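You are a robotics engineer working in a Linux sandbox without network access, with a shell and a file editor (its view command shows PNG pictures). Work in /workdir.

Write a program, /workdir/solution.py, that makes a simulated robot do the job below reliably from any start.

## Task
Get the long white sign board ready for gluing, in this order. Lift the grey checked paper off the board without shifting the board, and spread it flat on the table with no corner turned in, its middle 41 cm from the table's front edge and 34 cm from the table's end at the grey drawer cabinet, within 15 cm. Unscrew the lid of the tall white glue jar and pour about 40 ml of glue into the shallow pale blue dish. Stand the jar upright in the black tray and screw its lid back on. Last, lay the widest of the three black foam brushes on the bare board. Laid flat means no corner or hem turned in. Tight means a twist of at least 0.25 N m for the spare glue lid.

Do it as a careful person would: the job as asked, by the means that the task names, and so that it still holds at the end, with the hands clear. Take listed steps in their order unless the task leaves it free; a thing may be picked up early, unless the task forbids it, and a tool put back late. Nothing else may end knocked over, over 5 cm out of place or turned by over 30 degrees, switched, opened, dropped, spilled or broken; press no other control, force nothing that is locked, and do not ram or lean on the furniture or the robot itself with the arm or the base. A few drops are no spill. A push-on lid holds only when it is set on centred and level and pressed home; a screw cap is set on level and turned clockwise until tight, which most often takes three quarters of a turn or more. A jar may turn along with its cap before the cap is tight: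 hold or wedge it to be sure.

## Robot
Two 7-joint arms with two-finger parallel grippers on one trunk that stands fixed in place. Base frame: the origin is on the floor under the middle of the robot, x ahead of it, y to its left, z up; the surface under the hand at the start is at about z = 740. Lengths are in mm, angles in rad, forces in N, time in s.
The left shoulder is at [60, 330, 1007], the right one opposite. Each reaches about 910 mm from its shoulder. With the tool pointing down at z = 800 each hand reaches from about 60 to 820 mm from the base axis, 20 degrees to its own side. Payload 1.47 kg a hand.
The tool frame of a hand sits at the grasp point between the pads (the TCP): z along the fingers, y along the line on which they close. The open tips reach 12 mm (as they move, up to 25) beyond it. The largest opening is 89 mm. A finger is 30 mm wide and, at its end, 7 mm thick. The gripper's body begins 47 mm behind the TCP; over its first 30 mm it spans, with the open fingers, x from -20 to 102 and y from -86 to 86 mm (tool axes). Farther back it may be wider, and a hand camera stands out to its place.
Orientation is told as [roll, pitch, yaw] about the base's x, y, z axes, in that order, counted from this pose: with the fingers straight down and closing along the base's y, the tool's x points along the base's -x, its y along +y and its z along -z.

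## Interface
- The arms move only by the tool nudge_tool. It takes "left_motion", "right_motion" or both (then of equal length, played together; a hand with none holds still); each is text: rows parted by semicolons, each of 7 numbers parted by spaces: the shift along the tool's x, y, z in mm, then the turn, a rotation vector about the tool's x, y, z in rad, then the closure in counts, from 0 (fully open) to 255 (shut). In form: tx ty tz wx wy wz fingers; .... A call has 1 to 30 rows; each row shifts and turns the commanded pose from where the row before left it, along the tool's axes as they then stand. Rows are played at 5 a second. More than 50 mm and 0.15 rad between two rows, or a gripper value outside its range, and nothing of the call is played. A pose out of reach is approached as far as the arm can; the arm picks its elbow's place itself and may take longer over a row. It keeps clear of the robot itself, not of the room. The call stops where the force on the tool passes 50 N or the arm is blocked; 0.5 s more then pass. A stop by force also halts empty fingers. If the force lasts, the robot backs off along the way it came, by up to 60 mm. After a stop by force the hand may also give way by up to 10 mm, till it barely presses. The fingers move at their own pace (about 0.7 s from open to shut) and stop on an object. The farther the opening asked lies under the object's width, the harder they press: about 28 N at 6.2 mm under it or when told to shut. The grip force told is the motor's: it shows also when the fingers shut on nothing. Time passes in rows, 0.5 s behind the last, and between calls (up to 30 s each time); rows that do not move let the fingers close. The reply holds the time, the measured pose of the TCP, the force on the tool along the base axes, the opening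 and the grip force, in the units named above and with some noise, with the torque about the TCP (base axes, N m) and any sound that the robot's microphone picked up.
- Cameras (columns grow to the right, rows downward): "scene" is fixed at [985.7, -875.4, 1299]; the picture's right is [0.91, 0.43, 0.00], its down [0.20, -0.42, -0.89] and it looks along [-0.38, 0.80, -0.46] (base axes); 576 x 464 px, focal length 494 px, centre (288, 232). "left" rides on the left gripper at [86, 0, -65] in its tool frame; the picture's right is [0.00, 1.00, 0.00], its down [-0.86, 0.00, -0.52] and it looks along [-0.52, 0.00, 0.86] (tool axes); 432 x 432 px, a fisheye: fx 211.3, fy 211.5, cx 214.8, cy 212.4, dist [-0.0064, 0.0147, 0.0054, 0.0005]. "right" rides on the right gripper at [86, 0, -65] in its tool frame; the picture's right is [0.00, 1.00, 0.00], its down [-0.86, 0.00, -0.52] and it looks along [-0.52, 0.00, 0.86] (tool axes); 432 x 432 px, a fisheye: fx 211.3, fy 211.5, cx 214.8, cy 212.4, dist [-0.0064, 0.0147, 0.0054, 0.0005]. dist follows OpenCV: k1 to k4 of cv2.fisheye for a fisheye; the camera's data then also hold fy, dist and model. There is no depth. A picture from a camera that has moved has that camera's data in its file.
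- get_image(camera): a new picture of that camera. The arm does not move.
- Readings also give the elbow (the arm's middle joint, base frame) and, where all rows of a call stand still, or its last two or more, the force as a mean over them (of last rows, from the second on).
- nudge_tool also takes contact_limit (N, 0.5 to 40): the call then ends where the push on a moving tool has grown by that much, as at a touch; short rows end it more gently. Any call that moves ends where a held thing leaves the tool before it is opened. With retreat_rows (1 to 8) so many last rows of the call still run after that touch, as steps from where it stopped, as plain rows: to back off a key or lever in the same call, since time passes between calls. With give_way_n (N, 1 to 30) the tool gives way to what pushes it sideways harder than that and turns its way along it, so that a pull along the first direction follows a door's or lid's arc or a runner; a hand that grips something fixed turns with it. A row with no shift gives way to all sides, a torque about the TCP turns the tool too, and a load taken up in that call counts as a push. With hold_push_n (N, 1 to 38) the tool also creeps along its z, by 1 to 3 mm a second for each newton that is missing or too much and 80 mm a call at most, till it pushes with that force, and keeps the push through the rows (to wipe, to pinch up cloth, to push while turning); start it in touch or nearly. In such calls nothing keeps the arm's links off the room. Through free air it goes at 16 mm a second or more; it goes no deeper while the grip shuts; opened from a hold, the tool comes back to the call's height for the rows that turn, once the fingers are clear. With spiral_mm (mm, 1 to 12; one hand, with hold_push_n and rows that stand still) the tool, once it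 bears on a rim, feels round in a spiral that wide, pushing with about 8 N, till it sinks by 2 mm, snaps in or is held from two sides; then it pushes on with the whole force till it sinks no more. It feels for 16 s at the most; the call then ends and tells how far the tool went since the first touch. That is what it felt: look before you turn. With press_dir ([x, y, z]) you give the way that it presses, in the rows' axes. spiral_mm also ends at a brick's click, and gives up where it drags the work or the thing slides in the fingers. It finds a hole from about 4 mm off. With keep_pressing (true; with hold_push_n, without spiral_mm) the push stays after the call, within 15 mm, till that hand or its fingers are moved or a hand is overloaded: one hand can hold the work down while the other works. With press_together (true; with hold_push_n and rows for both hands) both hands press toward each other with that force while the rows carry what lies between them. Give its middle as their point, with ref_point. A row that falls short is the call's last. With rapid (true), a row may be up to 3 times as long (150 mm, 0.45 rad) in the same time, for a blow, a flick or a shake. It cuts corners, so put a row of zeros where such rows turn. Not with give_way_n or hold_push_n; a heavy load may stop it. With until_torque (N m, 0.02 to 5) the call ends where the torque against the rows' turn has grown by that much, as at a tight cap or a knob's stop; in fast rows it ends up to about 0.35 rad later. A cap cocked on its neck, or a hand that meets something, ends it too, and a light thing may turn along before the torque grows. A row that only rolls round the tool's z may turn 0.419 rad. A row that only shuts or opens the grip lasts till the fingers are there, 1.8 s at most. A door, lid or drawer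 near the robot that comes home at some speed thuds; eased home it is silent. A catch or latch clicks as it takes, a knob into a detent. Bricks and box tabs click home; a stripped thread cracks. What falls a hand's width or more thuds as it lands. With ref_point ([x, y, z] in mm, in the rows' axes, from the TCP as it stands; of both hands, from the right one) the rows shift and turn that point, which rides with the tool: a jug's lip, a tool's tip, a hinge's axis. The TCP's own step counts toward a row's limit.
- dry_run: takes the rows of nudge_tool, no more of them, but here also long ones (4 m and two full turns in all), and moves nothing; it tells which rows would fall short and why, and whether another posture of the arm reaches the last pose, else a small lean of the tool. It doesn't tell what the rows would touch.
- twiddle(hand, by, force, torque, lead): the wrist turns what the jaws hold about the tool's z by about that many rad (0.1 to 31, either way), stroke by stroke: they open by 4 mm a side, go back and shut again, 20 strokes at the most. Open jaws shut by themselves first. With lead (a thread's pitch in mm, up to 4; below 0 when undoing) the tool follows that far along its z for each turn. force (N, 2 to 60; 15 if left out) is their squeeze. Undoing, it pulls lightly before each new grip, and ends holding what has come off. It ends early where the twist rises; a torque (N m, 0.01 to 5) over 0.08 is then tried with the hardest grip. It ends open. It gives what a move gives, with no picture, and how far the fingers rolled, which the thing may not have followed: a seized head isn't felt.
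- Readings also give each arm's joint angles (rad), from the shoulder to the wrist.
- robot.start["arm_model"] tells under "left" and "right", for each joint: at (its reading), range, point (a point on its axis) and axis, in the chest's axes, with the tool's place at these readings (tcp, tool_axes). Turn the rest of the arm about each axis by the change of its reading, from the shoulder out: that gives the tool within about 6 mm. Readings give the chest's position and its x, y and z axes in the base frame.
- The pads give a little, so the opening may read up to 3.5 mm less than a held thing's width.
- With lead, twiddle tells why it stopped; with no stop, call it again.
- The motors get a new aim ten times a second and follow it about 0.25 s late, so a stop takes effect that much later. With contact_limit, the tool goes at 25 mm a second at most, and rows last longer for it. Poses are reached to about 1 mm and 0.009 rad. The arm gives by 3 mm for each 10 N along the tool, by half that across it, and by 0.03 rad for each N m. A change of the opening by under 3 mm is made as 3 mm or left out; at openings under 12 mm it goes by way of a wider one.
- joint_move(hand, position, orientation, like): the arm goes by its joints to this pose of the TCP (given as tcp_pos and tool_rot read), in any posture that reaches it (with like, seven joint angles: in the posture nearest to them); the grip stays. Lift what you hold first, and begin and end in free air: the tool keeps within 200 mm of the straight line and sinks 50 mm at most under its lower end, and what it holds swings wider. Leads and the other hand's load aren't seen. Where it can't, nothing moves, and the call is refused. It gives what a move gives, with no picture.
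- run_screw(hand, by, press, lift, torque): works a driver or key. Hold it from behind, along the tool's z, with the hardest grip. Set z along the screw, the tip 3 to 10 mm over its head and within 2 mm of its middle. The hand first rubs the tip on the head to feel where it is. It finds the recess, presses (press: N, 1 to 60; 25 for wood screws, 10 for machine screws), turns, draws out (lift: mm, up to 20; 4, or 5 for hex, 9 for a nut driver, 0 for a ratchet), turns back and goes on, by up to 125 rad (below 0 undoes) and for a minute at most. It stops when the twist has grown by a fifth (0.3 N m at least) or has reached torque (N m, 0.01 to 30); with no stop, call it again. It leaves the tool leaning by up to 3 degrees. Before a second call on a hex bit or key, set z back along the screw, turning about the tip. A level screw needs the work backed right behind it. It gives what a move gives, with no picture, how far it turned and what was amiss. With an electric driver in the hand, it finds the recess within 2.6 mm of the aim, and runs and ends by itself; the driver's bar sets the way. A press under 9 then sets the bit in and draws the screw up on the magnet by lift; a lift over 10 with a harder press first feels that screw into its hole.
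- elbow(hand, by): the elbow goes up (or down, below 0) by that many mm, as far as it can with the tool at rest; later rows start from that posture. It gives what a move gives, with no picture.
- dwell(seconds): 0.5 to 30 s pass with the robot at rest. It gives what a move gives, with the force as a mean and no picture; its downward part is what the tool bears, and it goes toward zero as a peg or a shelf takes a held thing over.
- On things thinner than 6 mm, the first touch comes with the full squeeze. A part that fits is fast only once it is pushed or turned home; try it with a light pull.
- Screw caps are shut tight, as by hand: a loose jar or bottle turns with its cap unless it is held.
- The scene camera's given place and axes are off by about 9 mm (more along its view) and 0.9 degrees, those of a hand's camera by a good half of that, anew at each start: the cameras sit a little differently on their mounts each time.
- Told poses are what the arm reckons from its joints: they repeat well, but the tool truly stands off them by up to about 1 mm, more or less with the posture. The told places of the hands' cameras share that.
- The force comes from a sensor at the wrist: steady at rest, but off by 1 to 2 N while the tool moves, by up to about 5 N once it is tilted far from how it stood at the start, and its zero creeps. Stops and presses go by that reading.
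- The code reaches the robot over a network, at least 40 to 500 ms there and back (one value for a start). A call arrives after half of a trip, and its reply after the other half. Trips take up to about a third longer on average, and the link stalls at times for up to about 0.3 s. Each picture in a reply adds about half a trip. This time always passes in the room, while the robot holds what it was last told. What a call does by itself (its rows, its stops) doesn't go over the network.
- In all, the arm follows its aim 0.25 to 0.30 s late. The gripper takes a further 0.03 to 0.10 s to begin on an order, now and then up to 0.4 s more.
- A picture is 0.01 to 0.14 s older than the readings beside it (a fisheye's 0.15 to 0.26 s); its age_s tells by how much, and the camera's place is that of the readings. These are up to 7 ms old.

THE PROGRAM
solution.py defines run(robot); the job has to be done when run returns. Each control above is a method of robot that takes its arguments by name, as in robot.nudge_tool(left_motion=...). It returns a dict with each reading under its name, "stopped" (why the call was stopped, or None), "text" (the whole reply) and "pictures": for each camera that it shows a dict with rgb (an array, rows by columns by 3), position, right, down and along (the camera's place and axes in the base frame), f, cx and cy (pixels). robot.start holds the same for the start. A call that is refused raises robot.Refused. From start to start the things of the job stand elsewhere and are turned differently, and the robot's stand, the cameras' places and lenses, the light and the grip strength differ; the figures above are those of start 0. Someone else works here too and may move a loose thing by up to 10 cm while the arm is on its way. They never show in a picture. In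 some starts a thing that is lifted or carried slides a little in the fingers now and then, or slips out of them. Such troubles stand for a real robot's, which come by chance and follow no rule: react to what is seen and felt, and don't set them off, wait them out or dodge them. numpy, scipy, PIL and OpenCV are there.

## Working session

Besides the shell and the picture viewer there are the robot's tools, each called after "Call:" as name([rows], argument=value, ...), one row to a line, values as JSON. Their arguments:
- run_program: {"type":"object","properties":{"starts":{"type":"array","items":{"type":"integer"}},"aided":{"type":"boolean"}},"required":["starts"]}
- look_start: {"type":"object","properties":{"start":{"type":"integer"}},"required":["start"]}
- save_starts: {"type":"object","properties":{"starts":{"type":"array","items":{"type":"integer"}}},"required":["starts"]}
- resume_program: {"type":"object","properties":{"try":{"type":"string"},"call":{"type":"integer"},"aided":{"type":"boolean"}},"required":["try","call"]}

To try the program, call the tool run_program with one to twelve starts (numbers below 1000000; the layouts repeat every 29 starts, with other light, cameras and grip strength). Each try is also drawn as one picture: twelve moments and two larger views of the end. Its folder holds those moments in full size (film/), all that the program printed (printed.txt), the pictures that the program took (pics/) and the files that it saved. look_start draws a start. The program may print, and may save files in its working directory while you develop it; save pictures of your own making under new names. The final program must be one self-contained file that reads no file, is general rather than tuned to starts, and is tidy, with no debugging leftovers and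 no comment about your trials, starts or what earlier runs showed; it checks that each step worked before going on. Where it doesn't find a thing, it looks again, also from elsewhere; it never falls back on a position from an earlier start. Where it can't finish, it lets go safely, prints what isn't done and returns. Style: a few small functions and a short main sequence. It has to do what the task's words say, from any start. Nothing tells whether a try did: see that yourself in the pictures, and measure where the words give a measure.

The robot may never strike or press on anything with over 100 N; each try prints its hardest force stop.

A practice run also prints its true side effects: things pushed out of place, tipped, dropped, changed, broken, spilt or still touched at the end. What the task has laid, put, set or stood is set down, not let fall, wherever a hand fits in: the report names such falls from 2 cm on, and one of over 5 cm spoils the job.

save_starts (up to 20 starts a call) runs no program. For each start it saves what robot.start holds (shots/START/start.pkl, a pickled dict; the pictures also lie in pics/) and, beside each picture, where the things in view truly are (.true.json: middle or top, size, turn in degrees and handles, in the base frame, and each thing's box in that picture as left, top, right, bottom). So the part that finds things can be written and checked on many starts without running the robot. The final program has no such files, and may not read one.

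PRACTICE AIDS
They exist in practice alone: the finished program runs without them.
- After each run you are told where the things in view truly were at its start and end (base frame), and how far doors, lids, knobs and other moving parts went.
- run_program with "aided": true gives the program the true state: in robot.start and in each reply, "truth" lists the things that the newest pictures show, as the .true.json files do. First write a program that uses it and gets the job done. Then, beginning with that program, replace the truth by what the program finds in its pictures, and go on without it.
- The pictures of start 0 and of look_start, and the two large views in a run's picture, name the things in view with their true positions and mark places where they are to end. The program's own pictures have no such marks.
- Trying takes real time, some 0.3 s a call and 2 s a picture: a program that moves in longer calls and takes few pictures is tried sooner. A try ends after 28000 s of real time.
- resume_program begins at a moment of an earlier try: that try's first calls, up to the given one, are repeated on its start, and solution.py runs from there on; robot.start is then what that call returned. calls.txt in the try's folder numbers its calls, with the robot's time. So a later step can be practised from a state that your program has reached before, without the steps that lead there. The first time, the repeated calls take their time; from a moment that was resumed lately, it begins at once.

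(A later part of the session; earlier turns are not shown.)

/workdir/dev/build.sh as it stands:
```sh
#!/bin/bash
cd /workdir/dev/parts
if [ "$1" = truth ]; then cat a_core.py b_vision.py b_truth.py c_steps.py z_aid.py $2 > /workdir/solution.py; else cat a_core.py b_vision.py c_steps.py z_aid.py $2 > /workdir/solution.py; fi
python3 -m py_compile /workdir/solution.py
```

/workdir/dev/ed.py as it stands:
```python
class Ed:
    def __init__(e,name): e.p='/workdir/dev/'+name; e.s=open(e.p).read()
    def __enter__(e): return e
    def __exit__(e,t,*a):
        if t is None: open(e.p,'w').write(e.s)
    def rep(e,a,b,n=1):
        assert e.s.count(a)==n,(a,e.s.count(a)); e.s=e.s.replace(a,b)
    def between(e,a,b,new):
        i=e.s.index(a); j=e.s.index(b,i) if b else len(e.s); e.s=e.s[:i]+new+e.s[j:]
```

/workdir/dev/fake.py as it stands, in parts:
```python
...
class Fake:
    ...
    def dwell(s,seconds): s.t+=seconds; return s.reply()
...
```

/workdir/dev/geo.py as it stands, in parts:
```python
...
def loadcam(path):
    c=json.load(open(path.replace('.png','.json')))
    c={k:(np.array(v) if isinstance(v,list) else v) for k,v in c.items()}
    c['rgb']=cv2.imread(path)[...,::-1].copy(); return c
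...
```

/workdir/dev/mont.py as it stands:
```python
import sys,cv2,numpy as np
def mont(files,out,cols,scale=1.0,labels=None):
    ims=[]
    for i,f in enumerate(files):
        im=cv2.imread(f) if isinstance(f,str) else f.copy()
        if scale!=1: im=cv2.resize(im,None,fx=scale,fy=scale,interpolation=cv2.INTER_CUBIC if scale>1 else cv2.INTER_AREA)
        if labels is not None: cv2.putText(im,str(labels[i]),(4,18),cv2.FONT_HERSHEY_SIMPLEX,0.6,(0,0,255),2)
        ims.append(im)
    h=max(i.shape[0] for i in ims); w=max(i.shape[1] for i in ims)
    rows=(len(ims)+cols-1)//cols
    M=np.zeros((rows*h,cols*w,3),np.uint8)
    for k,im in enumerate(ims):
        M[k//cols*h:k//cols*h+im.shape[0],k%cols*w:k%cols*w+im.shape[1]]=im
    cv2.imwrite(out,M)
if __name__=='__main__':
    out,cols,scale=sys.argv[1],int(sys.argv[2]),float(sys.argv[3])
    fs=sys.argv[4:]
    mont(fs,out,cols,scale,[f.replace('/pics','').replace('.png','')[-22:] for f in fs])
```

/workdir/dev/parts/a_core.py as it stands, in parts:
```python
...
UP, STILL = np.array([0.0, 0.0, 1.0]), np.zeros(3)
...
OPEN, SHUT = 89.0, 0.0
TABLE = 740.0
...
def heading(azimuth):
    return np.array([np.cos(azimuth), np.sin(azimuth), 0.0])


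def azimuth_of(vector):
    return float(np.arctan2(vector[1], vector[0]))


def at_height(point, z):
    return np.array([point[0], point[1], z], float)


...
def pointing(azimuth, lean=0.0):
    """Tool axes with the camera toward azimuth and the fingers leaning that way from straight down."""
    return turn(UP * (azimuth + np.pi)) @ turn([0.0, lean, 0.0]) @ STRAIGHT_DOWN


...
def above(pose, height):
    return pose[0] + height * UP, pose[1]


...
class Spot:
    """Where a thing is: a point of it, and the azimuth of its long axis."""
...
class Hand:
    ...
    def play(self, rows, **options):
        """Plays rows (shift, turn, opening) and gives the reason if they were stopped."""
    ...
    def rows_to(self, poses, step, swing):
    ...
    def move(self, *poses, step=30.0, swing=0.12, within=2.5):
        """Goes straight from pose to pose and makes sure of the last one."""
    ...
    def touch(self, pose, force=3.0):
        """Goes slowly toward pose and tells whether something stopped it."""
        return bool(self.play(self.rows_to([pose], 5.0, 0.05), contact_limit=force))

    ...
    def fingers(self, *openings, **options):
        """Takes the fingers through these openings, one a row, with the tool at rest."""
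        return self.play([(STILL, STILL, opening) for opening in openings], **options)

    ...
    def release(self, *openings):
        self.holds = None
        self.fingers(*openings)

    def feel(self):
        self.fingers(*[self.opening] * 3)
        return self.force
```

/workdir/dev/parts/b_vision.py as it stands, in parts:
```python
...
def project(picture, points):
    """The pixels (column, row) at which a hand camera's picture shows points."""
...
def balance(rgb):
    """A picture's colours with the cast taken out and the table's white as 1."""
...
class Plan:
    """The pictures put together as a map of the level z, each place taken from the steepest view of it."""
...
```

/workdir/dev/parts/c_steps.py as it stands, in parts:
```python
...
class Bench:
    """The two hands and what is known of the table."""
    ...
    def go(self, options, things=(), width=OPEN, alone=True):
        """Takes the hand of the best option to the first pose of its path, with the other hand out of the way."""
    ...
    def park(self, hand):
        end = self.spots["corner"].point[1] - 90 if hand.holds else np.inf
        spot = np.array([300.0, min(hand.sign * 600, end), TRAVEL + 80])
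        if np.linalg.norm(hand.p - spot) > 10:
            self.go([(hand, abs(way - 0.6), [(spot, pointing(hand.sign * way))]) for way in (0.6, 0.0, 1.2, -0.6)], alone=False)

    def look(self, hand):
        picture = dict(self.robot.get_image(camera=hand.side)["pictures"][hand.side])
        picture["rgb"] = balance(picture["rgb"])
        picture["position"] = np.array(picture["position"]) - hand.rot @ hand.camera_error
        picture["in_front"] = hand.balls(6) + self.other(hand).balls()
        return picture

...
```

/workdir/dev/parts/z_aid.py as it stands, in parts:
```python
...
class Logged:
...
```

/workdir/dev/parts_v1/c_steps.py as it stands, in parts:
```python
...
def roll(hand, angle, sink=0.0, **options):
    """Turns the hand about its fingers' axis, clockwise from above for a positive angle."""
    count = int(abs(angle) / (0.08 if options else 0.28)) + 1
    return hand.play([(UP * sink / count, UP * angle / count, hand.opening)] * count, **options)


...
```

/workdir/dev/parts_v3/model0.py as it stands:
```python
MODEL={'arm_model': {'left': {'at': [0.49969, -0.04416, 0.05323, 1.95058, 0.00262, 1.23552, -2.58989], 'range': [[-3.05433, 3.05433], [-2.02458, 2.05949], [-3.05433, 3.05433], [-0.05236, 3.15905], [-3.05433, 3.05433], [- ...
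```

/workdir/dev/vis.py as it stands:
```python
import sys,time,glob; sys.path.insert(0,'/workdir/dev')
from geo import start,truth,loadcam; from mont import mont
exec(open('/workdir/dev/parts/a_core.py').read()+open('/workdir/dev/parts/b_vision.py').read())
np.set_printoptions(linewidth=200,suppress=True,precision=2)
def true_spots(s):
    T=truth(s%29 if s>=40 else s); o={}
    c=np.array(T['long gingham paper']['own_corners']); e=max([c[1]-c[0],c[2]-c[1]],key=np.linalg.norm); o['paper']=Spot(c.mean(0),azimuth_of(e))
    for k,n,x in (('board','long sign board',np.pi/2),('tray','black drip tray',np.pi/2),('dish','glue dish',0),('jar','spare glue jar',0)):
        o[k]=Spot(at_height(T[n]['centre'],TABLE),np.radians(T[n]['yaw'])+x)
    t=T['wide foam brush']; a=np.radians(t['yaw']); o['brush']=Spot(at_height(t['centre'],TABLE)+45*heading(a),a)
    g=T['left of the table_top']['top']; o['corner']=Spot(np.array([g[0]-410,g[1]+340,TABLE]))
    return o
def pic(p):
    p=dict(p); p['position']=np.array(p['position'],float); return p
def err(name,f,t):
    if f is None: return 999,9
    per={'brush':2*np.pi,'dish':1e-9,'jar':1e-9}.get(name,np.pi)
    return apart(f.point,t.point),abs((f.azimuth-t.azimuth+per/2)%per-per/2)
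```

```bash
cd /workdir; cat dev/parts/x3.py; for r in 024_start0 025_start60 026_start2 027_start31 027_start60 028_start2 028_start60 028_start89 028_start31; do echo == $r; grep -v "survey\|glance\|MOVED" runs/$r/printed.txt | sed "s/'centre': //; s/'own_corners': //" | cut -c1-230 | tail -7; done; python3 - <<'E'
import sys; sys.path.insert(0,'/workdir/dev')
from vis import *
ims=[]
for f in ('029_start40/pics/045_left','029_start40/pics/190_right','029_start45/pics/044_left','029_start45/pics/223_left'):
    p=loadcam('runs/%s.png'%f); p['rgb']=balance(p['rgb']); p['in_front']=[]
    plan=Plan([p],(np.array([630,177,0.]),180),742,1.0); ims.append(np.ascontiguousarray((plan.rgb.clip(0,1.2)*200).astype(np.uint8)[::-1,::-1,::-1]))
mont(ims,'v/a.png',4,1.0)
E
```

```text
import os
VARIANTS = {2: (0, 52, 2), 31: (0, 36, 0), 60: (0, 36, 2), 89: (1, 52, 0), 118: (1, 36, 2), 147: (0, 52, 1)}

def show(b, tag):
    r = b.robot.get_image(camera="scene")
    for t in r["truth"]:
        if "paper" in t["name"]:
            c = np.array(t["own_corners"]); print(tag, t["centre"], "open", t["lies_open"], "top", t["top_z"], "sides", np.linalg.norm((c - np.roll(c, 1, 0))[:, :2], axis=1).round(), c[:, 2])


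def run(robot):
    global PINCH_INSET
    parity, pinch, mode = VARIANTS[int(os.getcwd().split("start")[-1])][:3]; print("variant", parity, pinch, mode)
    T = {t["name"]: t for t in robot.start["truth"]}; c = np.array(T["long gingham paper"]["own_corners"])
    sides = c - np.roll(c, 1, 0); long = sides[np.linalg.norm(sides, axis=1).argmax()]
    paper = Spot(at_height(c.mean(0), TABLE), azimuth_of(long)); goal = np.array([635., 270, 740])
    b = Bench(Logged(robot)); options, carry = [], TABLE + 135
    for hand, quarter, lean, azimuth in itertools.product(b.hands, (parity, parity + 2), np.arange(0, 0.85, 0.1), (-0.3, 0.0, 0.3)):
        reach = PAPER_SIZE[quarter % 2] / 2
        take = pinch_pose(paper.point, paper.azimuth + quarter * np.pi / 2, reach, lean, BOARD_TOP)
        lay = pinch_pose(goal, azimuth, reach, lean, TABLE)
        options.append((hand, lean + abs(azimuth), [raised(take, carry), take, raised(take, carry), raised(lay, carry), lay]))
    hand, (_, take, lift, over, lay) = b.go(options, [], pinch)
    hand.opening = pinch
    hand.move(above(take, 12)); hand.touch(above(take, -12))
    press(hand, np.linspace(pinch, SHUT, 8), 6)
    hand.move(lift, step=10); print("lean", take[1][:, 2].round(2), "width", hand.width)
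    hand.move(over, above(lay, 14), step=18, swing=0.07)
    hand.touch(above(lay, -12), 2); show(b, "down")
    if mode == 0:
        press(hand, np.linspace(SHUT, pinch + 12, 12), 5)
    if mode == 1:
        hand.fingers(14, 20, 26, 26); show(b, "ajar"); hand.touch(above(lay, -12), 4)
        press(hand, np.linspace(26, 70, 12), 14)
    if mode == 2:
        hand.fingers(14, 22, 30, 30)
        hand.move(above(lay, 50), step=10); show(b, "let go"); b.look(hand)
        hand.fingers(SHUT, SHUT); hand.touch(above(lay, -12), 8); print(hand.p - lay[0]); show(b, "pressed")
    hand.move(above(lay, 70), step=10); b.look(hand); show(b, "end")
== 024_start0
23 right 0.7 [-0.77, -0.87, 1.02, 3.0, 2.5, 1.27, -2.17] REFUSED it found no way there; nothing moved
25 left -1.5 -1.5 [1.21, -0.13, -0.59, 2.6, 2.02, 0.98, -2.6] [1.14, -0.12, -0.53, 2.6, 2.02, 1.0, -2.59] {'every row is in reach': ''}
25 right 1.7 1.5 [-1.07, -0.25, 1.07, 2.62, 1.49, 1.69, -2.53] [-0.98, -0.21, 0.99, 2.62, 1.47, 1.65, -2.53] {'every row is in reach': ''}
26 left -1.5 -1.7 [1.59, -0.0, -0.5, 2.46, 2.56, 0.79, -2.78] [1.28, 0.0, -0.19, 2.46, 2.57, 0.79, -2.79] {'every row is in reach': ''}
26 right 1.5 1.7 [0.15, -0.84, -0.89, 3.04, 0.69, 1.36, -2.21] [0.16, -0.85, -0.89, 3.05, 0.69, 1.36, -2.22] {'every row is in reach': ''}
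27 left -1.5 -1.5 [-0.82, -0.65, 1.02, 2.85, 1.93, 1.74, -2.38] [-0.77, -0.59, 0.98, 2.84, 1.91, 1.69, -2.4] {'every row is in reach': ''}
28 right 1.3 1.5 [-1.48, -0.06, 1.07, 2.53, 1.39, 1.55, -2.51] [-1.28, -0.05, 0.88, 2.53, 1.38, 1.54, -2.51] {'every row is in reach': ''}
== 025_start60
88 88.9 [514.7 272.5 753.1] [-0.61 -0.09  2.2 ]
open {[622.0, 304.0, 748.0], 'corners': [[764.0, 237.0, 740.0], [755.0, 387.0, 740.0], [477.0, 352.0, 742.0], [485.0, 237.0, 743.0]], 'top_z': 768.0, [[477.0, 352.0, 742.0], [485.0, 237.0, 743.0], [764.0, 237.0, 740.0], [755.0, 38
lifted {[621.0, 304.0, 750.0], 'corners': [[763.0, 237.0, 740.0], [754.0, 387.0, 740.0], [477.0, 352.0, 746.0], [484.0, 237.0, 743.0]], 'top_z': 771.0, [[477.0, 352.0, 746.0], [484.0, 237.0, 743.0], [763.0, 237.0, 740.0], [754.0, 
[515.8 272.1 752.5] [-1.26 -0.06  5.17]
pass 30 8 {[621.0, 335.0, 749.0], 'corners': [[762.0, 265.0, 740.0], [756.0, 415.0, 740.0], [478.0, 386.0, 746.0], [483.0, 271.0, 743.0]], 'top_z': 770.0, [[478.0, 386.0, 746.0], [483.0, 271.0, 743.0], [762.0, 265.0, 740.0], [756.
[516.  271.6 751. ] [-1.66  0.43  8.52]
pass 30 12 {[621.0, 363.0, 750.0], 'corners': [[761.0, 292.0, 740.0], [756.0, 442.0, 740.0], [478.0, 415.0, 746.0], [482.0, 300.0, 743.0]], 'top_z': 771.0, [[478.0, 415.0, 746.0], [482.0, 300.0, 743.0], [761.0, 292.0, 740.0], [756
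== 026_start2
/workdir/runs/026_start2 ['.link', 'solution.py', 'printed.txt', 'pics']
== 027_start31
  File "<frozen runpy>", line 88, in _run_code
  File "solution.py", line 1262, in run
    paper = Spot(at_height(c.mean(0), TABLE), azimuth_of(long)); goal = np.array(T["left of the table top"]["centre"], float)
                                                                                 ~^^^^^^^^^^^^^^^^^^^^^^^^^
KeyError: 'left of the table top'
== 027_start60
  File "<frozen runpy>", line 88, in _run_code
  File "solution.py", line 1262, in run
    paper = Spot(at_height(c.mean(0), TABLE), azimuth_of(long)); goal = np.array(T["left of the table top"]["centre"], float)
                                                                                 ~^^^^^^^^^^^^^^^^^^^^^^^^^
KeyError: 'left of the table top'
== 028_start2
variant 0 52 2
lean [ 0.  0. -1.] width 1.7
down [629.0, 270.0, 750.0] open 0.89 top 771.0 sides [274. 104. 274. 149.] [753. 760. 740. 740.]
let go [630.0, 270.0, 751.0] open 0.95 top 772.0 sides [279. 124. 275. 150.] [748. 760. 740. 740.]
[ 0.6 -0.1  1.4]
pressed [632.0, 271.0, 750.0] open 0.98 top 775.0 sides [277. 128. 277. 150.] [775. 768. 740. 740.]
end [631.0, 272.0, 744.0] open 1.0 top 763.0 sides [280. 139. 277. 150.] [749. 763. 740. 740.]
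== 028_start60
variant 0 36 2
lean [ 0.  0. -1.] width 1.4
down [630.0, 276.0, 750.0] open 0.9 top 771.0 sides [271. 100. 276. 149.] [768. 754. 740. 740.]
let go [632.0, 279.0, 750.0] open 0.96 top 769.0 sides [277. 126. 279. 150.] [758. 744. 740. 740.]
[0.2 0.4 1.5]
pressed [632.0, 280.0, 755.0] open 0.98 top 780.0 sides [275. 132. 267. 149.] [770. 767. 749. 740.]
end [633.0, 283.0, 744.0] open 1.0 top 762.0 sides [278. 139. 276. 150.] [757. 762. 740. 740.]
== 028_start89
variant 1 52 0
lean [ 0.17  0.35 -0.92] width 1.5
down [631.0, 265.0, 745.0] open 0.88 top 769.0 sides [261. 150. 215. 149.] [740. 750. 756. 740.]
end [634.0, 268.0, 744.0] open 1.0 top 758.0 sides [277. 150. 266. 150.] [740. 741. 757. 741.]
== 028_start31
variant 0 36 0
lean [ 0.  0. -1.] width 1.6
down [630.0, 275.0, 750.0] open 0.89 top 770.0 sides [272.  98. 275. 150.] [769. 754. 740. 740.]
end [633.0, 274.0, 745.0] open 0.98 top 760.0 sides [278. 133. 278. 150.] [758. 752. 740. 740.]
```

View /workdir/v/a.png

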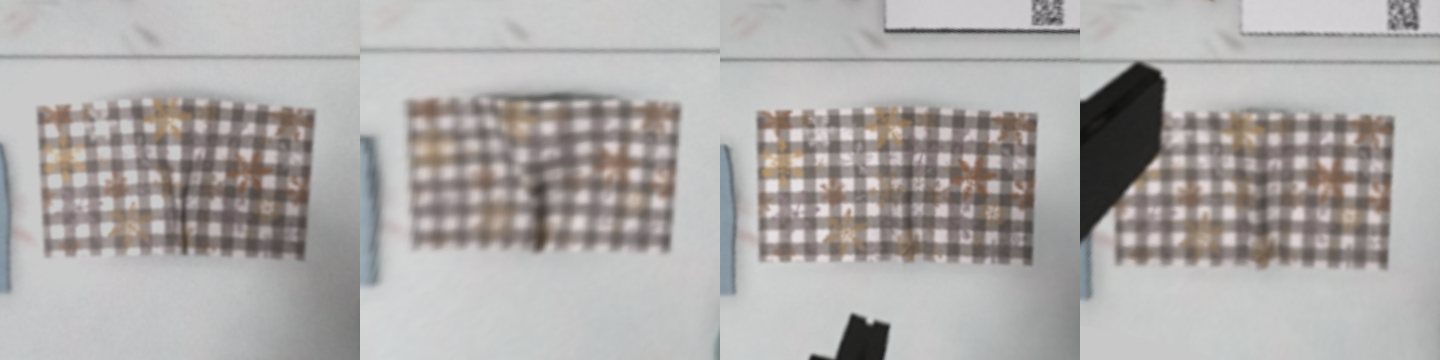

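```bash
cd /workdir; sed -n '22,32p' runs/029_start40/calls.txt | tr '\n' ';'; cat > dev/parts/x_stretch.py <<'E'

def show(b, tag):
    for t in b.robot.get_image(camera="scene")["truth"]:
        if "paper" in t["name"]:
            c = np.array(t["own_corners"]); print(tag, t["centre"], "open", t["lies_open"], "top", t["top_z"], "sides", np.linalg.norm((c - np.roll(c, 1, 0))[:, :2], axis=1).round(), c[:, 2])

def run(robot):
    robot = Logged(robot); robot.start = {**robot.start, **MODEL, **robot.dwell(seconds=0.5)}
    b = Bench(robot); left, right = b.hands; b.spots["corner"] = Spot(np.array([225., 510, 740]))
    show(b, "let go"); ridge = at_height(right.p, TABLE) + [10, 0, 0]; print(right.p, right.width)
    poses = {}
    for hand in (right, left):
        pose = poses[hand] = (ridge + [0, hand.sign * 85, 24], pointing(0.0))
        b.go([(hand, 0, [above(pose, 60), pose])], alone=False)
        hand.fingers(SHUT, SHUT, SHUT); hand.move(above(pose, 15)); hand.touch(above(pose, -12), 4); print(hand.p, hand.feel())
    show(b, "held")
    left.play(left.rows_to([(left.p + [0, 30, 0], left.rot)], 3, 0.1), hold_push_n=4); print(left.p, left.feel(), right.feel())
    show(b, "taut")
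    for hand in (left, right): hand.move(above(hand.pose, 60), step=10)
    show(b, "end"); b.park(left); b.look(right)
    right.move((ridge + [0, 0, 80], right.rot)); right.move((ridge + [0, 0, 55], right.rot)); right.touch((ridge + [0, 0, 10], right.rot), 6)
    right.move(above(right.pose, 100)); show(b, "pressed"); b.look(right)
E
bash dev/build.sh dev "model0.py x_stretch.py"
```

```text
22 45.8 s nudge_tool;23 46.6 s nudge_tool;24 53.3 s nudge_tool;25 54.3 s nudge_tool;26 55.9 s nudge_tool;27 58.0 s nudge_tool;28 59.6 s nudge_tool;29 60.8 s nudge_tool;30 63.9 s nudge_tool;31 65.7 s nudge_tool;32 68.0 s nudge_tool;
```

Call:
resume_program(try="029_start40", call=27, aided=true)

```text
start 40: the program crashed; ended at 99 s after 29 calls; force stops 0; side effects: none; picture: runs/041_start40/film.png
truly, at the start (base frame, mm): long gingham paper middle [779.0, -177.0, 745.0], its own corners [[659.0, -73.0, 745.0], [626.0, -219.0, 745.0], [899.0, -281.0, 745.0], [932.0, -135.0, 745.0]], 100% lying open; left of the table top [635.0, 170.0, 740.0], turned -90.0 degrees; spare glue jar middle [440.0, -385.0, 788.0], turned -48.0 degrees; glue dish middle [480.0, -60.0, 757.0], turned -90.0 degrees; black drip tray top [289.0, -6.0, 743.0], turned -131.0 degrees; wide foam brush middle [464.0, -270.0, 746.0], turned -150.0 degrees; long sign board middle [865.0, -192.0, 742.0], turned -99.0 degrees; spare glue lid middle [440.0, -385.0, 832.0], turned -48.0 degrees; wide foam brush head middle [395.0, -309.0, 747.0]; black drip tray middle [288.0, -5.0, 748.0], turned -131.0 degrees; house-shaped wooden box middle [643.0, -439.0, 758.0], turned -130.0 degrees; red house plaque middle [639.0, -443.0, 749.0], turned -130.0 degrees
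truly, at the end (base frame, mm): long gingham paper middle [631.0, 201.0, 745.0], its own corners [[707.0, 336.0, 740.0], [557.0, 333.0, 741.0], [547.0, 76.0, 740.0], [696.0, 61.0, 741.0]], 98% lying open; left of the table top [635.0, 170.0, 740.0], turned -90.0 degrees; spare glue jar middle [440.0, -385.0, 788.0], turned -48.0 degrees; glue dish middle [480.0, -60.0, 757.0], turned -90.0 degrees; black drip tray top [289.0, -6.0, 743.0], turned -131.0 degrees; wide foam brush middle [464.0, -270.0, 746.0], turned -150.0 degrees; long sign board middle [865.0, -192.0, 742.0], turned -99.0 degrees; blue rag middle [589.0, 416.0, 743.0], its own corners [[507.0, 486.0, 743.0], [519.0, 339.0, 743.0], [665.0, 347.0, 746.0], [654.0, 494.0, 743.0]], 100% lying open; narrow foam brush middle [863.0, 221.0, 746.0], turned -4.0 degrees; medium foam brush middle [868.0, 270.0, 746.0], turned 2.0 degrees; pine shelf block middle [762.0, 425.0, 749.0], turned -94.0 degrees; black drip tray middle [288.0, -5.0, 748.0], turned -131.0 degrees; narrow foam brush head middle [938.0, 216.0, 747.0]; medium foam brush head middle [942.0, 273.0, 747.0]; yellow squeegee middle [865.0, 445.0, 746.0], turned -174.0 degrees; rinsing cup middle [1025.0, 155.0, 786.0], turned -90.0 degrees
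let go [630.0, 179.0, 750.0] open 0.95 top 785.0 sides [272. 149. 261. 149.] [751. 740. 740. 759.]
[583.3 182.6 768.2] 30.0
[593.5  97.7 765.1] [-0.02  0.18  0.24]
[593.5 267.  765.4] [ 0.27 -0.11  0.72]
held [630.0, 173.0, 745.0] open 0.98 top 763.0 sides [275. 150. 256. 151.] [740. 740. 740. 741.]
[593.8 295.8 765.3] [-0.4  -0.9   3.77] [ 0.09  0.18 -0.13]
taut [631.0, 202.0, 745.0] open 0.98 top 764.0 sides [276. 150. 258. 150.] [742. 740. 741. 743.]
end [631.0, 201.0, 745.0] open 0.98 top 763.0 sides [275. 150. 257. 150.] [740. 741. 740. 741.]
Traceback (most recent call last):
  File "solution.py", line 1370, in run
    right.move((ridge + [0, 0, 80], right.rot)); right.move((ridge + [0, 0, 55], right.rot)); right.touch((ridge + [0, 0, 10], right.rot), 6)
    ~~~~~~~~~~^^^^^^^^^^^^^^^^^^^^^^^^^^^^^^^^^
  File "solution.py", line 290, in move
    raise Trouble("the %s hand fell short" % self.side)
<run_path>.Trouble: the right hand fell short
```

```bash
cd /workdir; python3 - <<'E'
import sys; sys.path.insert(0,'dev')
from ed import Ed
with Ed('parts/x_stretch.py') as e:
    e.between('    show(b, "held")',None,'''    show(b, "held")
    right.fingers(SHUT, SHUT, SHUT, SHUT, hold_push_n=8, keep_pressing=True); print(right.p, right.force)
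    left.play(left.rows_to([(left.p + [0, 30, 0], left.rot)], 3, 0.1), hold_push_n=4); print(left.p, left.feel(), robot.dwell(seconds=0.5)["right_mean force"])
    show(b, "taut")
    for hand in (left, right): hand.move(above(hand.pose, 60), step=10)
    show(b, "end"); b.park(right)
    left.move((ridge + [0, 0, 80], left.rot)); b.look(left); left.move((ridge + [0, 0, 55], left.rot)); left.touch((ridge + [0, 0, 10], left.rot), 6)
    left.move(above(left.pose, 60)); show(b, "pressed"); b.look(left); robot.dwell(seconds=20); show(b, "later")
''')
E
bash dev/build.sh dev "model0.py x_stretch.py"
```

```text
(no output)
```

Call:
resume_program(try="029_start40", call=27, aided=true)

```text
start 40: the program ran to its end; ended at 129 s after 37 calls; force stops 0; side effects: none; picture: runs/042_start40/film.png
truly, at the start (base frame, mm): long gingham paper middle [779.0, -177.0, 745.0], its own corners [[659.0, -73.0, 745.0], [626.0, -219.0, 745.0], [899.0, -281.0, 745.0], [932.0, -135.0, 745.0]], 100% lying open; left of the table top [635.0, 170.0, 740.0], turned -90.0 degrees; spare glue jar middle [440.0, -385.0, 788.0], turned -48.0 degrees; glue dish middle [480.0, -60.0, 757.0], turned -90.0 degrees; black drip tray top [289.0, -6.0, 743.0], turned -131.0 degrees; wide foam brush middle [464.0, -270.0, 746.0], turned -150.0 degrees; long sign board middle [865.0, -192.0, 742.0], turned -99.0 degrees; spare glue lid middle [440.0, -385.0, 832.0], turned -48.0 degrees; wide foam brush head middle [395.0, -309.0, 747.0]; black drip tray middle [288.0, -5.0, 748.0], turned -131.0 degrees; house-shaped wooden box middle [643.0, -439.0, 758.0], turned -130.0 degrees; red house plaque middle [639.0, -443.0, 749.0], turned -130.0 degrees
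truly, at the end (base frame, mm): long gingham paper middle [630.0, 180.0, 744.0], its own corners [[706.0, 317.0, 741.0], [556.0, 314.0, 746.0], [547.0, 52.0, 749.0], [696.0, 39.0, 741.0]], 100% lying open; left of the table top [635.0, 170.0, 740.0], turned -90.0 degrees; spare glue jar middle [440.0, -385.0, 788.0], turned -48.0 degrees; glue dish middle [480.0, -60.0, 757.0], turned -90.0 degrees; black drip tray top [289.0, -6.0, 743.0], turned -131.0 degrees; wide foam brush middle [464.0, -270.0, 746.0], turned -150.0 degrees; long sign board middle [865.0, -192.0, 742.0], turned -99.0 degrees; blue rag middle [589.0, 416.0, 743.0], its own corners [[507.0, 486.0, 743.0], [519.0, 339.0, 743.0], [665.0, 347.0, 746.0], [654.0, 494.0, 743.0]], 100% lying open; narrow foam brush middle [863.0, 221.0, 746.0], turned -4.0 degrees; medium foam brush middle [868.0, 270.0, 746.0], turned 2.0 degrees; pine shelf block middle [762.0, 425.0, 749.0], turned -94.0 degrees; spare glue lid middle [440.0, -385.0, 832.0], turned -48.0 degrees; narrow foam brush head middle [938.0, 216.0, 747.0]; black drip tray middle [288.0, -5.0, 748.0], turned -131.0 degrees; medium foam brush head middle [942.0, 273.0, 747.0]; yellow squeegee middle [865.0, 445.0, 746.0], turned -174.0 degrees
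let go [630.0, 179.0, 750.0] open 0.95 top 785.0 sides [272. 149. 261. 149.] [751. 740. 740. 759.]
[583.3 182.6 768.2] 30.0
[593.6  97.8 765.1] [-0.03  0.27  0.42]
[593.  268.1 765.3] [ 0.04 -0.23  0.44]
held [630.0, 176.0, 745.0] open 0.98 top 764.0 sides [275. 150. 257. 150.] [741. 740. 740. 741.]
[595.1  98.7 765.3] [-0.94 -0.46  6.07]
[594.4 294.  765.1] [-0.15 -3.66  4.61] [0.4, 1.27, 7.36]
taut [630.0, 183.0, 751.0] open 0.97 top 773.0 sides [279. 146. 266. 146.] [767. 742. 744. 764.]
end [631.0, 178.0, 745.0] open 0.97 top 763.0 sides [276. 150. 261. 150.] [741. 743. 743. 742.]
pressed [630.0, 180.0, 744.0] open 1.0 top 757.0 sides [278. 150. 262. 150.] [741. 746. 749. 741.]
later [630.0, 180.0, 744.0] open 1.0 top 757.0 sides [278. 150. 262. 150.] [741. 746. 749. 741.]
```

```bash
cd /workdir; cat > dev/parts/x_press.py <<'E'

def show(robot, tag):
    for t in robot.get_image(camera="scene")["truth"]:
        if "paper" in t["name"]:
            c = np.array(t["own_corners"]); print(tag, t["lies_open"], "top", t["top_z"], np.linalg.norm((c - np.roll(c, 1, 0))[:, :2], axis=1).round().astype(int))

def spread(hand, lay):
    hand.touch(above(lay, -12), 2)
    hand.release(14, 22, 30, 30)
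    hand.move(above(lay, 45), step=10); show(hand.robot, "let go")
    hand.fingers(SHUT, SHUT)
    for inward in (0, 25, 70):
        pose = lay[0] + inward * heading(azimuth_of(lay[1][:, 0])), lay[1]
        hand.move(above(pose, 40))
        hand.touch(above(pose, -12), 6)
        hand.move(above(pose, 40), step=12); show(hand.robot, "press %d" % inward)

SKIP = ("unscrew", "pour", "stand_jar", "screw_on", "move_brush")
_log = log
def log(bench, tag, *v):
    if tag != "glance": _log(bench, tag, *v)
E
bash dev/build.sh dev "x_press.py"
```

```text
(no output)
```

Call:
run_program(starts=[41,42,43,44,46], aided=true)

```text
start 41: the program ran to its end; ended at 101 s after 47 calls; force stops 0; side effects: none; picture: runs/043_start41/film.png
truly, at the start (base frame, mm): long gingham paper middle [816.0, -235.0, 745.0], its own corners [[679.0, -154.0, 745.0], [673.0, -304.0, 745.0], [952.0, -316.0, 745.0], [959.0, -166.0, 745.0]], 100% lying open; left of the table top [635.0, 70.0, 740.0], turned -90.0 degrees; spare glue jar middle [248.0, -442.0, 788.0], turned -40.0 degrees; glue dish middle [480.0, -160.0, 757.0], turned -90.0 degrees; black drip tray top [306.0, -186.0, 743.0], turned -71.0 degrees; wide foam brush middle [352.0, -292.0, 746.0], turned 176.0 degrees; long sign board middle [903.0, -234.0, 742.0], turned -89.0 degrees; spare glue lid middle [248.0, -442.0, 832.0], turned -40.0 degrees; wide foam brush head middle [273.0, -286.0, 747.0]; house-shaped wooden box middle [643.0, -539.0, 758.0], turned -130.0 degrees; red house plaque middle [639.0, -543.0, 749.0], turned -130.0 degrees; black drip tray middle [305.0, -187.0, 748.0], turned -71.0 degrees
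truly, at the end (base frame, mm): long gingham paper middle [634.0, 110.0, 745.0], its own corners [[492.0, 172.0, 749.0], [494.0, 41.0, 745.0], [774.0, 38.0, 740.0], [771.0, 188.0, 740.0]], 100% lying open; left of the table top [635.0, 70.0, 740.0], turned -90.0 degrees; spare glue jar middle [248.0, -442.0, 788.0], turned -40.0 degrees; glue dish middle [480.0, -160.0, 757.0], turned -90.0 degrees; black drip tray top [306.0, -186.0, 743.0], turned -71.0 degrees; wide foam brush middle [352.0, -292.0, 746.0], turned 176.0 degrees; long sign board middle [903.0, -234.0, 742.0], turned -89.0 degrees; spare glue lid middle [248.0, -442.0, 832.0], turned -40.0 degrees; wide foam brush head middle [273.0, -286.0, 747.0]; house-shaped wooden box middle [643.0, -539.0, 758.0], turned -130.0 degrees; red house plaque middle [639.0, -543.0, 749.0], turned -130.0 degrees
  17.5 #12 survey [0.99 0.91 0.82 0.77 1.2  0.92] corner@(223 433) paper(-6.8 -2.2) tray(-5.5 +0.3) dish(-5.0 -5.2) jar(-5.8 +2.8) brush(-10.5 +2.2)
  58.3 #24 paper lifted right 1.7 [ 0.  0. -1.]
let go 0.96 top 770.0 [278 125 280 150]
press 0 0.98 top 763.0 [279 129 280 150]
press 25 0.99 top 761.0 [280 131 280 150]
press 70 1.0 top 761.0 [279 131 280 150]

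start 42: the program ran to its end; ended at 101 s after 50 calls; force stops 0; side effects: none; picture: runs/043_start42/film.png
truly, at the start (base frame, mm): long gingham paper middle [995.0, -139.0, 745.0], its own corners [[1149.0, -177.0, 745.0], [1112.0, -32.0, 745.0], [841.0, -101.0, 745.0], [878.0, -247.0, 745.0]], 100% lying open; left of the table top [635.0, 170.0, 740.0], turned -90.0 degrees; spare glue jar middle [336.0, -31.0, 788.0], turned -16.0 degrees; glue dish middle [480.0, -60.0, 757.0], turned -90.0 degrees; black drip tray top [409.0, -328.0, 743.0], turned -8.0 degrees; wide foam brush middle [297.0, -506.0, 746.0], turned -12.0 degrees; long sign board middle [912.0, -165.0, 742.0], turned 108.0 degrees; spare glue lid middle [336.0, -31.0, 832.0], turned -16.0 degrees; black drip tray middle [409.0, -330.0, 748.0], turned -8.0 degrees; house-shaped wooden box middle [643.0, -439.0, 758.0], turned -130.0 degrees; red house plaque middle [639.0, -443.0, 749.0], turned -130.0 degrees; wide foam brush head middle [374.0, -523.0, 747.0]; black candle holder middle [737.0, -430.0, 799.0], turned -90.0 degrees; masking tape roll middle [818.0, -412.0, 849.0], turned -55.0 degrees; round foam dauber head middle [802.0, -422.0, 804.0]; blue rag middle [589.0, 416.0, 743.0], its own corners [[507.0, 486.0, 743.0], [519.0, 339.0, 743.0], [665.0, 347.0, 746.0], [654.0, 494.0, 743.0]], 100% lying open
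truly, at the end (base frame, mm): long gingham paper middle [635.0, 167.0, 746.0], its own corners [[778.0, 100.0, 740.0], [770.0, 249.0, 740.0], [502.0, 223.0, 789.0], [504.0, 94.0, 780.0]], 99% lying open; left of the table top [635.0, 170.0, 740.0], turned -90.0 degrees; spare glue jar middle [336.0, -31.0, 788.0], turned -16.0 degrees; glue dish middle [480.0, -60.0, 757.0], turned -90.0 degrees; black drip tray top [409.0, -328.0, 743.0], turned -8.0 degrees; wide foam brush middle [297.0, -506.0, 746.0], turned -12.0 degrees; long sign board middle [912.0, -165.0, 742.0], turned 108.0 degrees; wide foam brush head middle [374.0, -523.0, 747.0]; black drip tray middle [409.0, -330.0, 748.0], turned -8.0 degrees
  15.4 #12 survey [0.92 0.86 0.95 0.63 0.65 0.93] corner@(223 507) paper(+1.6 +9.2) tray(-1.9 +7.3) dish(+5.3 -9.5) jar(+786.2 +377.2) brush(+3.2 +6.0)
   call 24 nudge_tool MOVED long gingham paper [ 992. -142.  753.] -> [ 982. -119.  838.] tilt None in hand [77.  7. 94.] -> [ 71. -18.  99.]
  57.6 #25 paper lifted right 1.7 [ 0.62  0.17 -0.76]
let go 0.97 top 770.0 [279 150 278 126]
press 0 1.0 top 757.0 [280 150 278 139]
press 25 0.99 top 789.0 [275 150 271 129]
press 70 0.99 top 789.0 [274 149 269 129]

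start 43: the program ran to its end; ended at 86 s after 47 calls; force stops 0; side effects: none; picture: runs/043_start43/film.png
truly, at the start (base frame, mm): long gingham paper middle [790.0, -66.0, 745.0], its own corners [[634.0, -33.0, 745.0], [676.0, -177.0, 745.0], [945.0, -99.0, 745.0], [903.0, 45.0, 745.0]], 100% lying open; left of the table top [635.0, 220.0, 740.0], turned -90.0 degrees; spare glue jar middle [374.0, 28.0, 788.0], turned -53.0 degrees; glue dish middle [480.0, -10.0, 757.0], turned -90.0 degrees; black drip tray top [270.0, -202.0, 743.0], turned -5.0 degrees; wide foam brush middle [259.0, -554.0, 746.0], turned 44.0 degrees; long sign board middle [872.0, -37.0, 742.0], turned -70.0 degrees; spare glue lid middle [374.0, 28.0, 832.0], turned -53.0 degrees; black drip tray middle [270.0, -204.0, 748.0], turned -5.0 degrees; house-shaped wooden box middle [643.0, -389.0, 758.0], turned -130.0 degrees; red house plaque middle [639.0, -393.0, 749.0], turned -130.0 degrees; wide foam brush head middle [316.0, -499.0, 747.0]; black candle holder middle [737.0, -380.0, 799.0], turned -90.0 degrees
truly, at the end (base frame, mm): long gingham paper middle [639.0, 251.0, 748.0], its own corners [[497.0, 306.0, 744.0], [500.0, 188.0, 742.0], [779.0, 180.0, 740.0], [775.0, 330.0, 740.0]], 96% lying open; left of the table top [635.0, 220.0, 740.0], turned -90.0 degrees; spare glue jar middle [374.0, 28.0, 788.0], turned -53.0 degrees; glue dish middle [480.0, -10.0, 757.0], turned -90.0 degrees; black drip tray top [270.0, -202.0, 743.0], turned -5.0 degrees; wide foam brush middle [259.0, -554.0, 746.0], turned 44.0 degrees; long sign board middle [872.0, -37.0, 742.0], turned -70.0 degrees; wide foam brush head middle [316.0, -499.0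, 747.0]; blue rag middle [589.0, 466.0, 743.0], its own corners [[507.0, 536.0, 743.0], [519.0, 389.0, 743.0], [665.0, 397.0, 746.0], [655.0, 544.0, 743.0]], 100% lying open
  14.1 #12 survey [0.93 0.77 0.77 0.71 0.63 0.91] corner@(224 568) paper(-6.1 -5.9) tray(-6.6 -0.9) dish(-1.5 +0.2) jar(+741.6 +364.4) brush(-1.6 +2.9)
   call 23 nudge_tool MOVED long gingham paper [784. -58. 767.] -> [775. -52. 836.] tilt None in hand [105. -13.  29.] -> [ 96. -21.  53.]
  48.5 #24 paper lifted right 1.6 [ 0.19  0.06 -0.98]
let go 0.96 top 771.0 [279 118 279 150]
press 0 0.96 top 771.0 [279 118 279 150]
press 25 0.96 top 770.0 [279 118 279 150]
  74.1 #41 TROUBLE move_paper the right hand fell short

start 44: the program ran to its end; ended at 98 s after 46 calls; force stops 0; side effects: none; picture: runs/043_start44/film.png
truly, at the start (base frame, mm): long gingham paper middle [767.0, -139.0, 745.0], its own corners [[640.0, -44.0, 745.0], [617.0, -192.0, 745.0], [894.0, -235.0, 745.0], [917.0, -87.0, 745.0]], 100% lying open; left of the table top [635.0, 170.0, 740.0], turned -90.0 degrees; spare glue jar middle [289.0, -228.0, 788.0], turned 18.0 degrees; glue dish middle [480.0, -60.0, 757.0], turned -90.0 degrees; black drip tray top [327.0, -12.0, 743.0], turned 92.0 degrees; wide foam brush middle [381.0, -340.0, 746.0], turned 54.0 degrees; long sign board middle [854.0, -148.0, 742.0], turned -95.0 degrees; spare glue lid middle [289.0, -228.0, 832.0], turned 18.0 degrees; black drip tray middle [328.0, -12.0, 748.0], turned 92.0 degrees; wide foam brush head middle [427.0, -276.0, 747.0]
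truly, at the end (base frame, mm): long gingham paper middle [647.0, 170.0, 761.0], its own corners [[728.0, 299.0, 788.0], [580.0, 291.0, 812.0], [562.0, 49.0, 784.0], [708.0, 28.0, 762.0]], 94% lying open; left of the table top [635.0, 170.0, 740.0], turned -90.0 degrees; spare glue jar middle [289.0, -228.0, 788.0], turned 18.0 degrees; glue dish middle [480.0, -60.0, 757.0], turned -90.0 degrees; black drip tray top [327.0, -12.0, 743.0], turned 92.0 degrees; wide foam brush middle [381.0, -340.0, 746.0], turned 54.0 degrees; long sign board middle [854.0, -148.0, 742.0], turned -95.0 degrees; spare glue lid middle [289.0, -228.0, 832.0], turned 18.0 degrees
  16.5 #12 survey [0.96 0.87 0.93 0.75 0.65 0.94] corner@(235 517) paper(+0.6 -4.0) tray(+16.2 +4.8) dish(+13.8 +4.2) jar(-0.6 -2.2) brush(+2.9 +2.3)
   call 22 nudge_tool MOVED long gingham paper [ 771. -146.  747.] -> [ 768. -143.  811.] tilt None in hand [33.  2. 34.] -> [30.  3. 67.]
  56.1 #23 paper lifted right 1.7 [ 0.03  0.2  -0.98]
let go 0.97 top 765.0 [275 150 251 150]
press 0 0.99 top 760.0 [278 149 261 149]
   call 35 nudge_tool MOVED long gingham paper [646. 173. 746.] -> [644. 169. 771.] tilt None in hand [ 8.  5. 65.] -> [18.  6.  0.]
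press 25 0.94 top 812.0 [272 148 243 148]
  84.5 #40 TROUBLE move_paper the right hand fell short

start 46: the program ran to its end; ended at 95 s after 47 calls; force stops 0; side effects: none; picture: runs/043_start46/film.png
truly, at the start (base frame, mm): long gingham paper middle [833.0, -188.0, 745.0], its own corners [[701.0, -99.0, 745.0], [686.0, -248.0, 745.0], [964.0, -277.0, 745.0], [980.0, -128.0, 745.0]], 100% lying open; left of the table top [635.0, 170.0, 740.0], turned -90.0 degrees; spare glue jar middle [433.0, -377.0, 788.0], turned 3.0 degrees; glue dish middle [480.0, -60.0, 757.0], turned -90.0 degrees; black drip tray top [288.0, -150.0, 743.0], turned 88.0 degrees; wide foam brush middle [421.0, -179.0, 746.0], turned -60.0 degrees; long sign board middle [920.0, -192.0, 742.0], turned -92.0 degrees; spare glue lid middle [433.0, -377.0, 832.0], turned 3.0 degrees; wide foam brush head middle [460.0, -247.0, 747.0]; black drip tray middle [289.0, -150.0, 748.0], turned 88.0 degrees
truly, at the end (base frame, mm): long gingham paper middle [625.0, 196.0, 746.0], its own corners [[482.0, 257.0, 746.0], [486.0, 127.0, 744.0], [766.0, 125.0, 740.0], [761.0, 275.0, 740.0]], 98% lying open; left of the table top [635.0, 170.0, 740.0], turned -90.0 degrees; spare glue jar middle [433.0, -377.0, 788.0], turned 3.0 degrees; glue dish middle [480.0, -60.0, 757.0], turned -90.0 degrees; black drip tray top [288.0, -150.0, 743.0], turned 88.0 degrees; wide foam brush middle [421.0, -179.0, 746.0], turned -60.0 degrees; long sign board middle [920.0, -192.0, 742.0], turned -92.0 degrees; spare glue lid middle [433.0, -377.0, 832.0], turned 3.0 degrees
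  16.9 #12 survey [0.91 0.89 0.82 0.76 1.04 0.94] corner@(220 522) paper(+5.1 +0.3) tray(+1.5 +2.5) dish(+1.0 +1.9) jar(+0.6 -0.6) brush(+5.7 -5.9)
  58.1 #24 paper lifted right 1.7 [ 0.  0. -1.]
let go 0.96 top 771.0 [278 124 279 150]
press 0 0.97 top 766.0 [279 129 279 150]
press 25 0.98 top 763.0 [280 130 280 150]
  84.8 #41 TROUBLE move_paper the right hand fell short
```

```bash
cd /workdir; for s in 42 43 44; do ls runs/043_start$s/pics/*.png | sed 's/.*\///' | tr '\n' ' '; echo; done; ls runs/043_start44/film | tr '\n' ' '; python3 - <<'E'
import cv2,glob,sys,numpy as np; sys.path.insert(0,'dev')
from mont import mont
ims=[];lab=[]
for s in (42,43,44):
    fs=sorted(glob.glob('runs/043_start%d/pics/*_scene.png'%s))[1:4]
    import json; from geo import project,loadcam
    for f in fs:
        c=loadcam(f); u,v=project(c,[635,190,760]).astype(int); im=cv2.imread(f); im=cv2.copyMakeBorder(im,100,100,100,100,0)
        ims.append(im[v+40:v+150,u+10:u+190]); lab.append('%d %s'%(s,f[-13:-10]))
mont(ims,'v/a.png',3,2.4,lab)
E
```

```text
000_left.png 000_right.png 000_scene.png 002_right.png 005_left.png 007_right.png 009_right.png 012_left.png 014_left.png 019_right.png 024_right.png 040_scene.png 046_scene.png 051_scene.png 056_scene.png 061_left.png 
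000_left.png 000_right.png 000_scene.png 002_right.png 005_left.png 007_right.png 009_right.png 012_left.png 014_left.png 019_right.png 023_right.png 036_scene.png 042_scene.png 047_scene.png 056_left.png 
000_left.png 000_right.png 000_scene.png 002_right.png 005_left.png 007_right.png 010_right.png 012_left.png 014_left.png 018_right.png 022_right.png 036_scene.png 042_scene.png 047_scene.png 057_left.png 
00_0s.png 01_7s.png 02_33s.png 03_40s.png 04_52s.png 05_62s.png 06_68s.png 07_74s.png 08_81s.png 09_82s.png 10_94s.png 11_98s.png 
```

View /workdir/v/a.png

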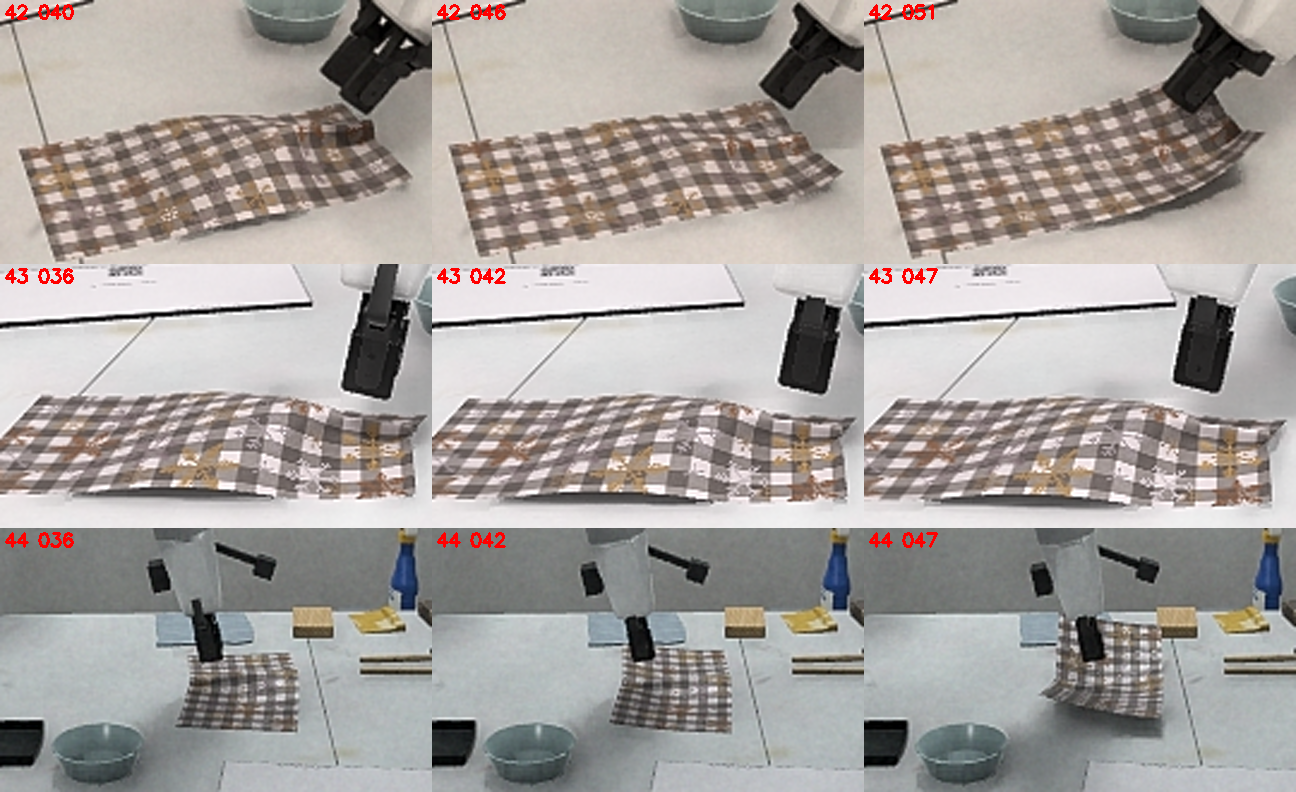

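```bash
cd /workdir; grep -v "survey\|glance\|MOVED" runs/028_start147/printed.txt | tail -5;  grep -v "survey\|glance\|MOVED" runs/028_start118/printed.txt | tail -5; sed -n '22,29p' runs/043_start43/calls.txt | tr '\n' ';'; cat > dev/parts/x_stretch.py <<'E'

import os
def show(b, tag):
    for t in b.robot.get_image(camera="scene")["truth"]:
        if "paper" in t["name"]:
            c = np.array(t["own_corners"]); print(tag, t["centre"], "open", t["lies_open"], "top", t["top_z"], "sides", np.linalg.norm((c - np.roll(c, 1, 0))[:, :2], axis=1).round(), c[:, 2])

def run(robot):
    robot = Logged(robot); robot.start = {**robot.start, **MODEL, **robot.dwell(seconds=0.5)}
    b = Bench(robot); left, hand = b.hands; hand.opening = SHUT
    lay = hand.pose; down = (hand.rot.T @ -UP).tolist()
    show(b, "down"); b.look(hand)
    hand.fingers(14, 22, 30, 30); show(b, "ajar"); b.look(hand)
    for force in (12, 24):
        hand.touch(above(lay, -12), 4)
        hand.fingers(30, 30, 30, 30, *np.linspace(30, 66, 12), 66, hold_push_n=force, press_dir=down); print(hand.p - lay[0], hand.force, hand.moment); show(b, "spread %d" % force); b.look(hand)
        hand.move(above(lay, 45), step=10); show(b, "lifted"); b.look(hand)
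        hand.fingers(30, 30, 30)
E
bash dev/build.sh dev "model0.py x_stretch.py"; grep -n "paper lifted" runs/043_start43/printed.txt
```

```text
    hand.move(above(lay, 70), step=10); b.look(hand); show(b, "end")
    ~~~~~~~~~^^^^^^^^^^^^^^^^^^^^^^^^^
  File "solution.py", line 268, in move
    raise Trouble(stopped)
<run_path>.Trouble: stopped in row 5 (left hand): the held thing left the tool; the commanded pose is now the measured one
down [631.0, 266.0, 743.0] open 0.94 top 765.0 sides [270. 150. 238. 149.] [740. 740. 745. 740.]
let go [634.0, 266.0, 743.0] open 0.98 top 762.0 sides [276. 150. 257. 150.] [740. 740. 740. 740.]
[0.04933933 0.57273867 1.24663544]
pressed [634.0, 269.0, 759.0] open 0.99 top 784.0 sides [276. 149. 269. 150.] [775. 762. 764. 773.]
end [635.0, 271.0, 743.0] open 1.0 top 753.0 sides [279. 150. 270. 149.] [740. 749. 744. 740.]
22 44.7 s nudge_tool;23 47.7 s nudge_tool;24 48.5 s nudge_tool;25 54.7 s nudge_tool;26 56.1 s nudge_tool;27 58.1 s nudge_tool;28 59.7 s nudge_tool;29 59.8 s get_image;3:  48.5 #24 paper lifted right 1.6 [ 0.19  0.06 -0.98]
```

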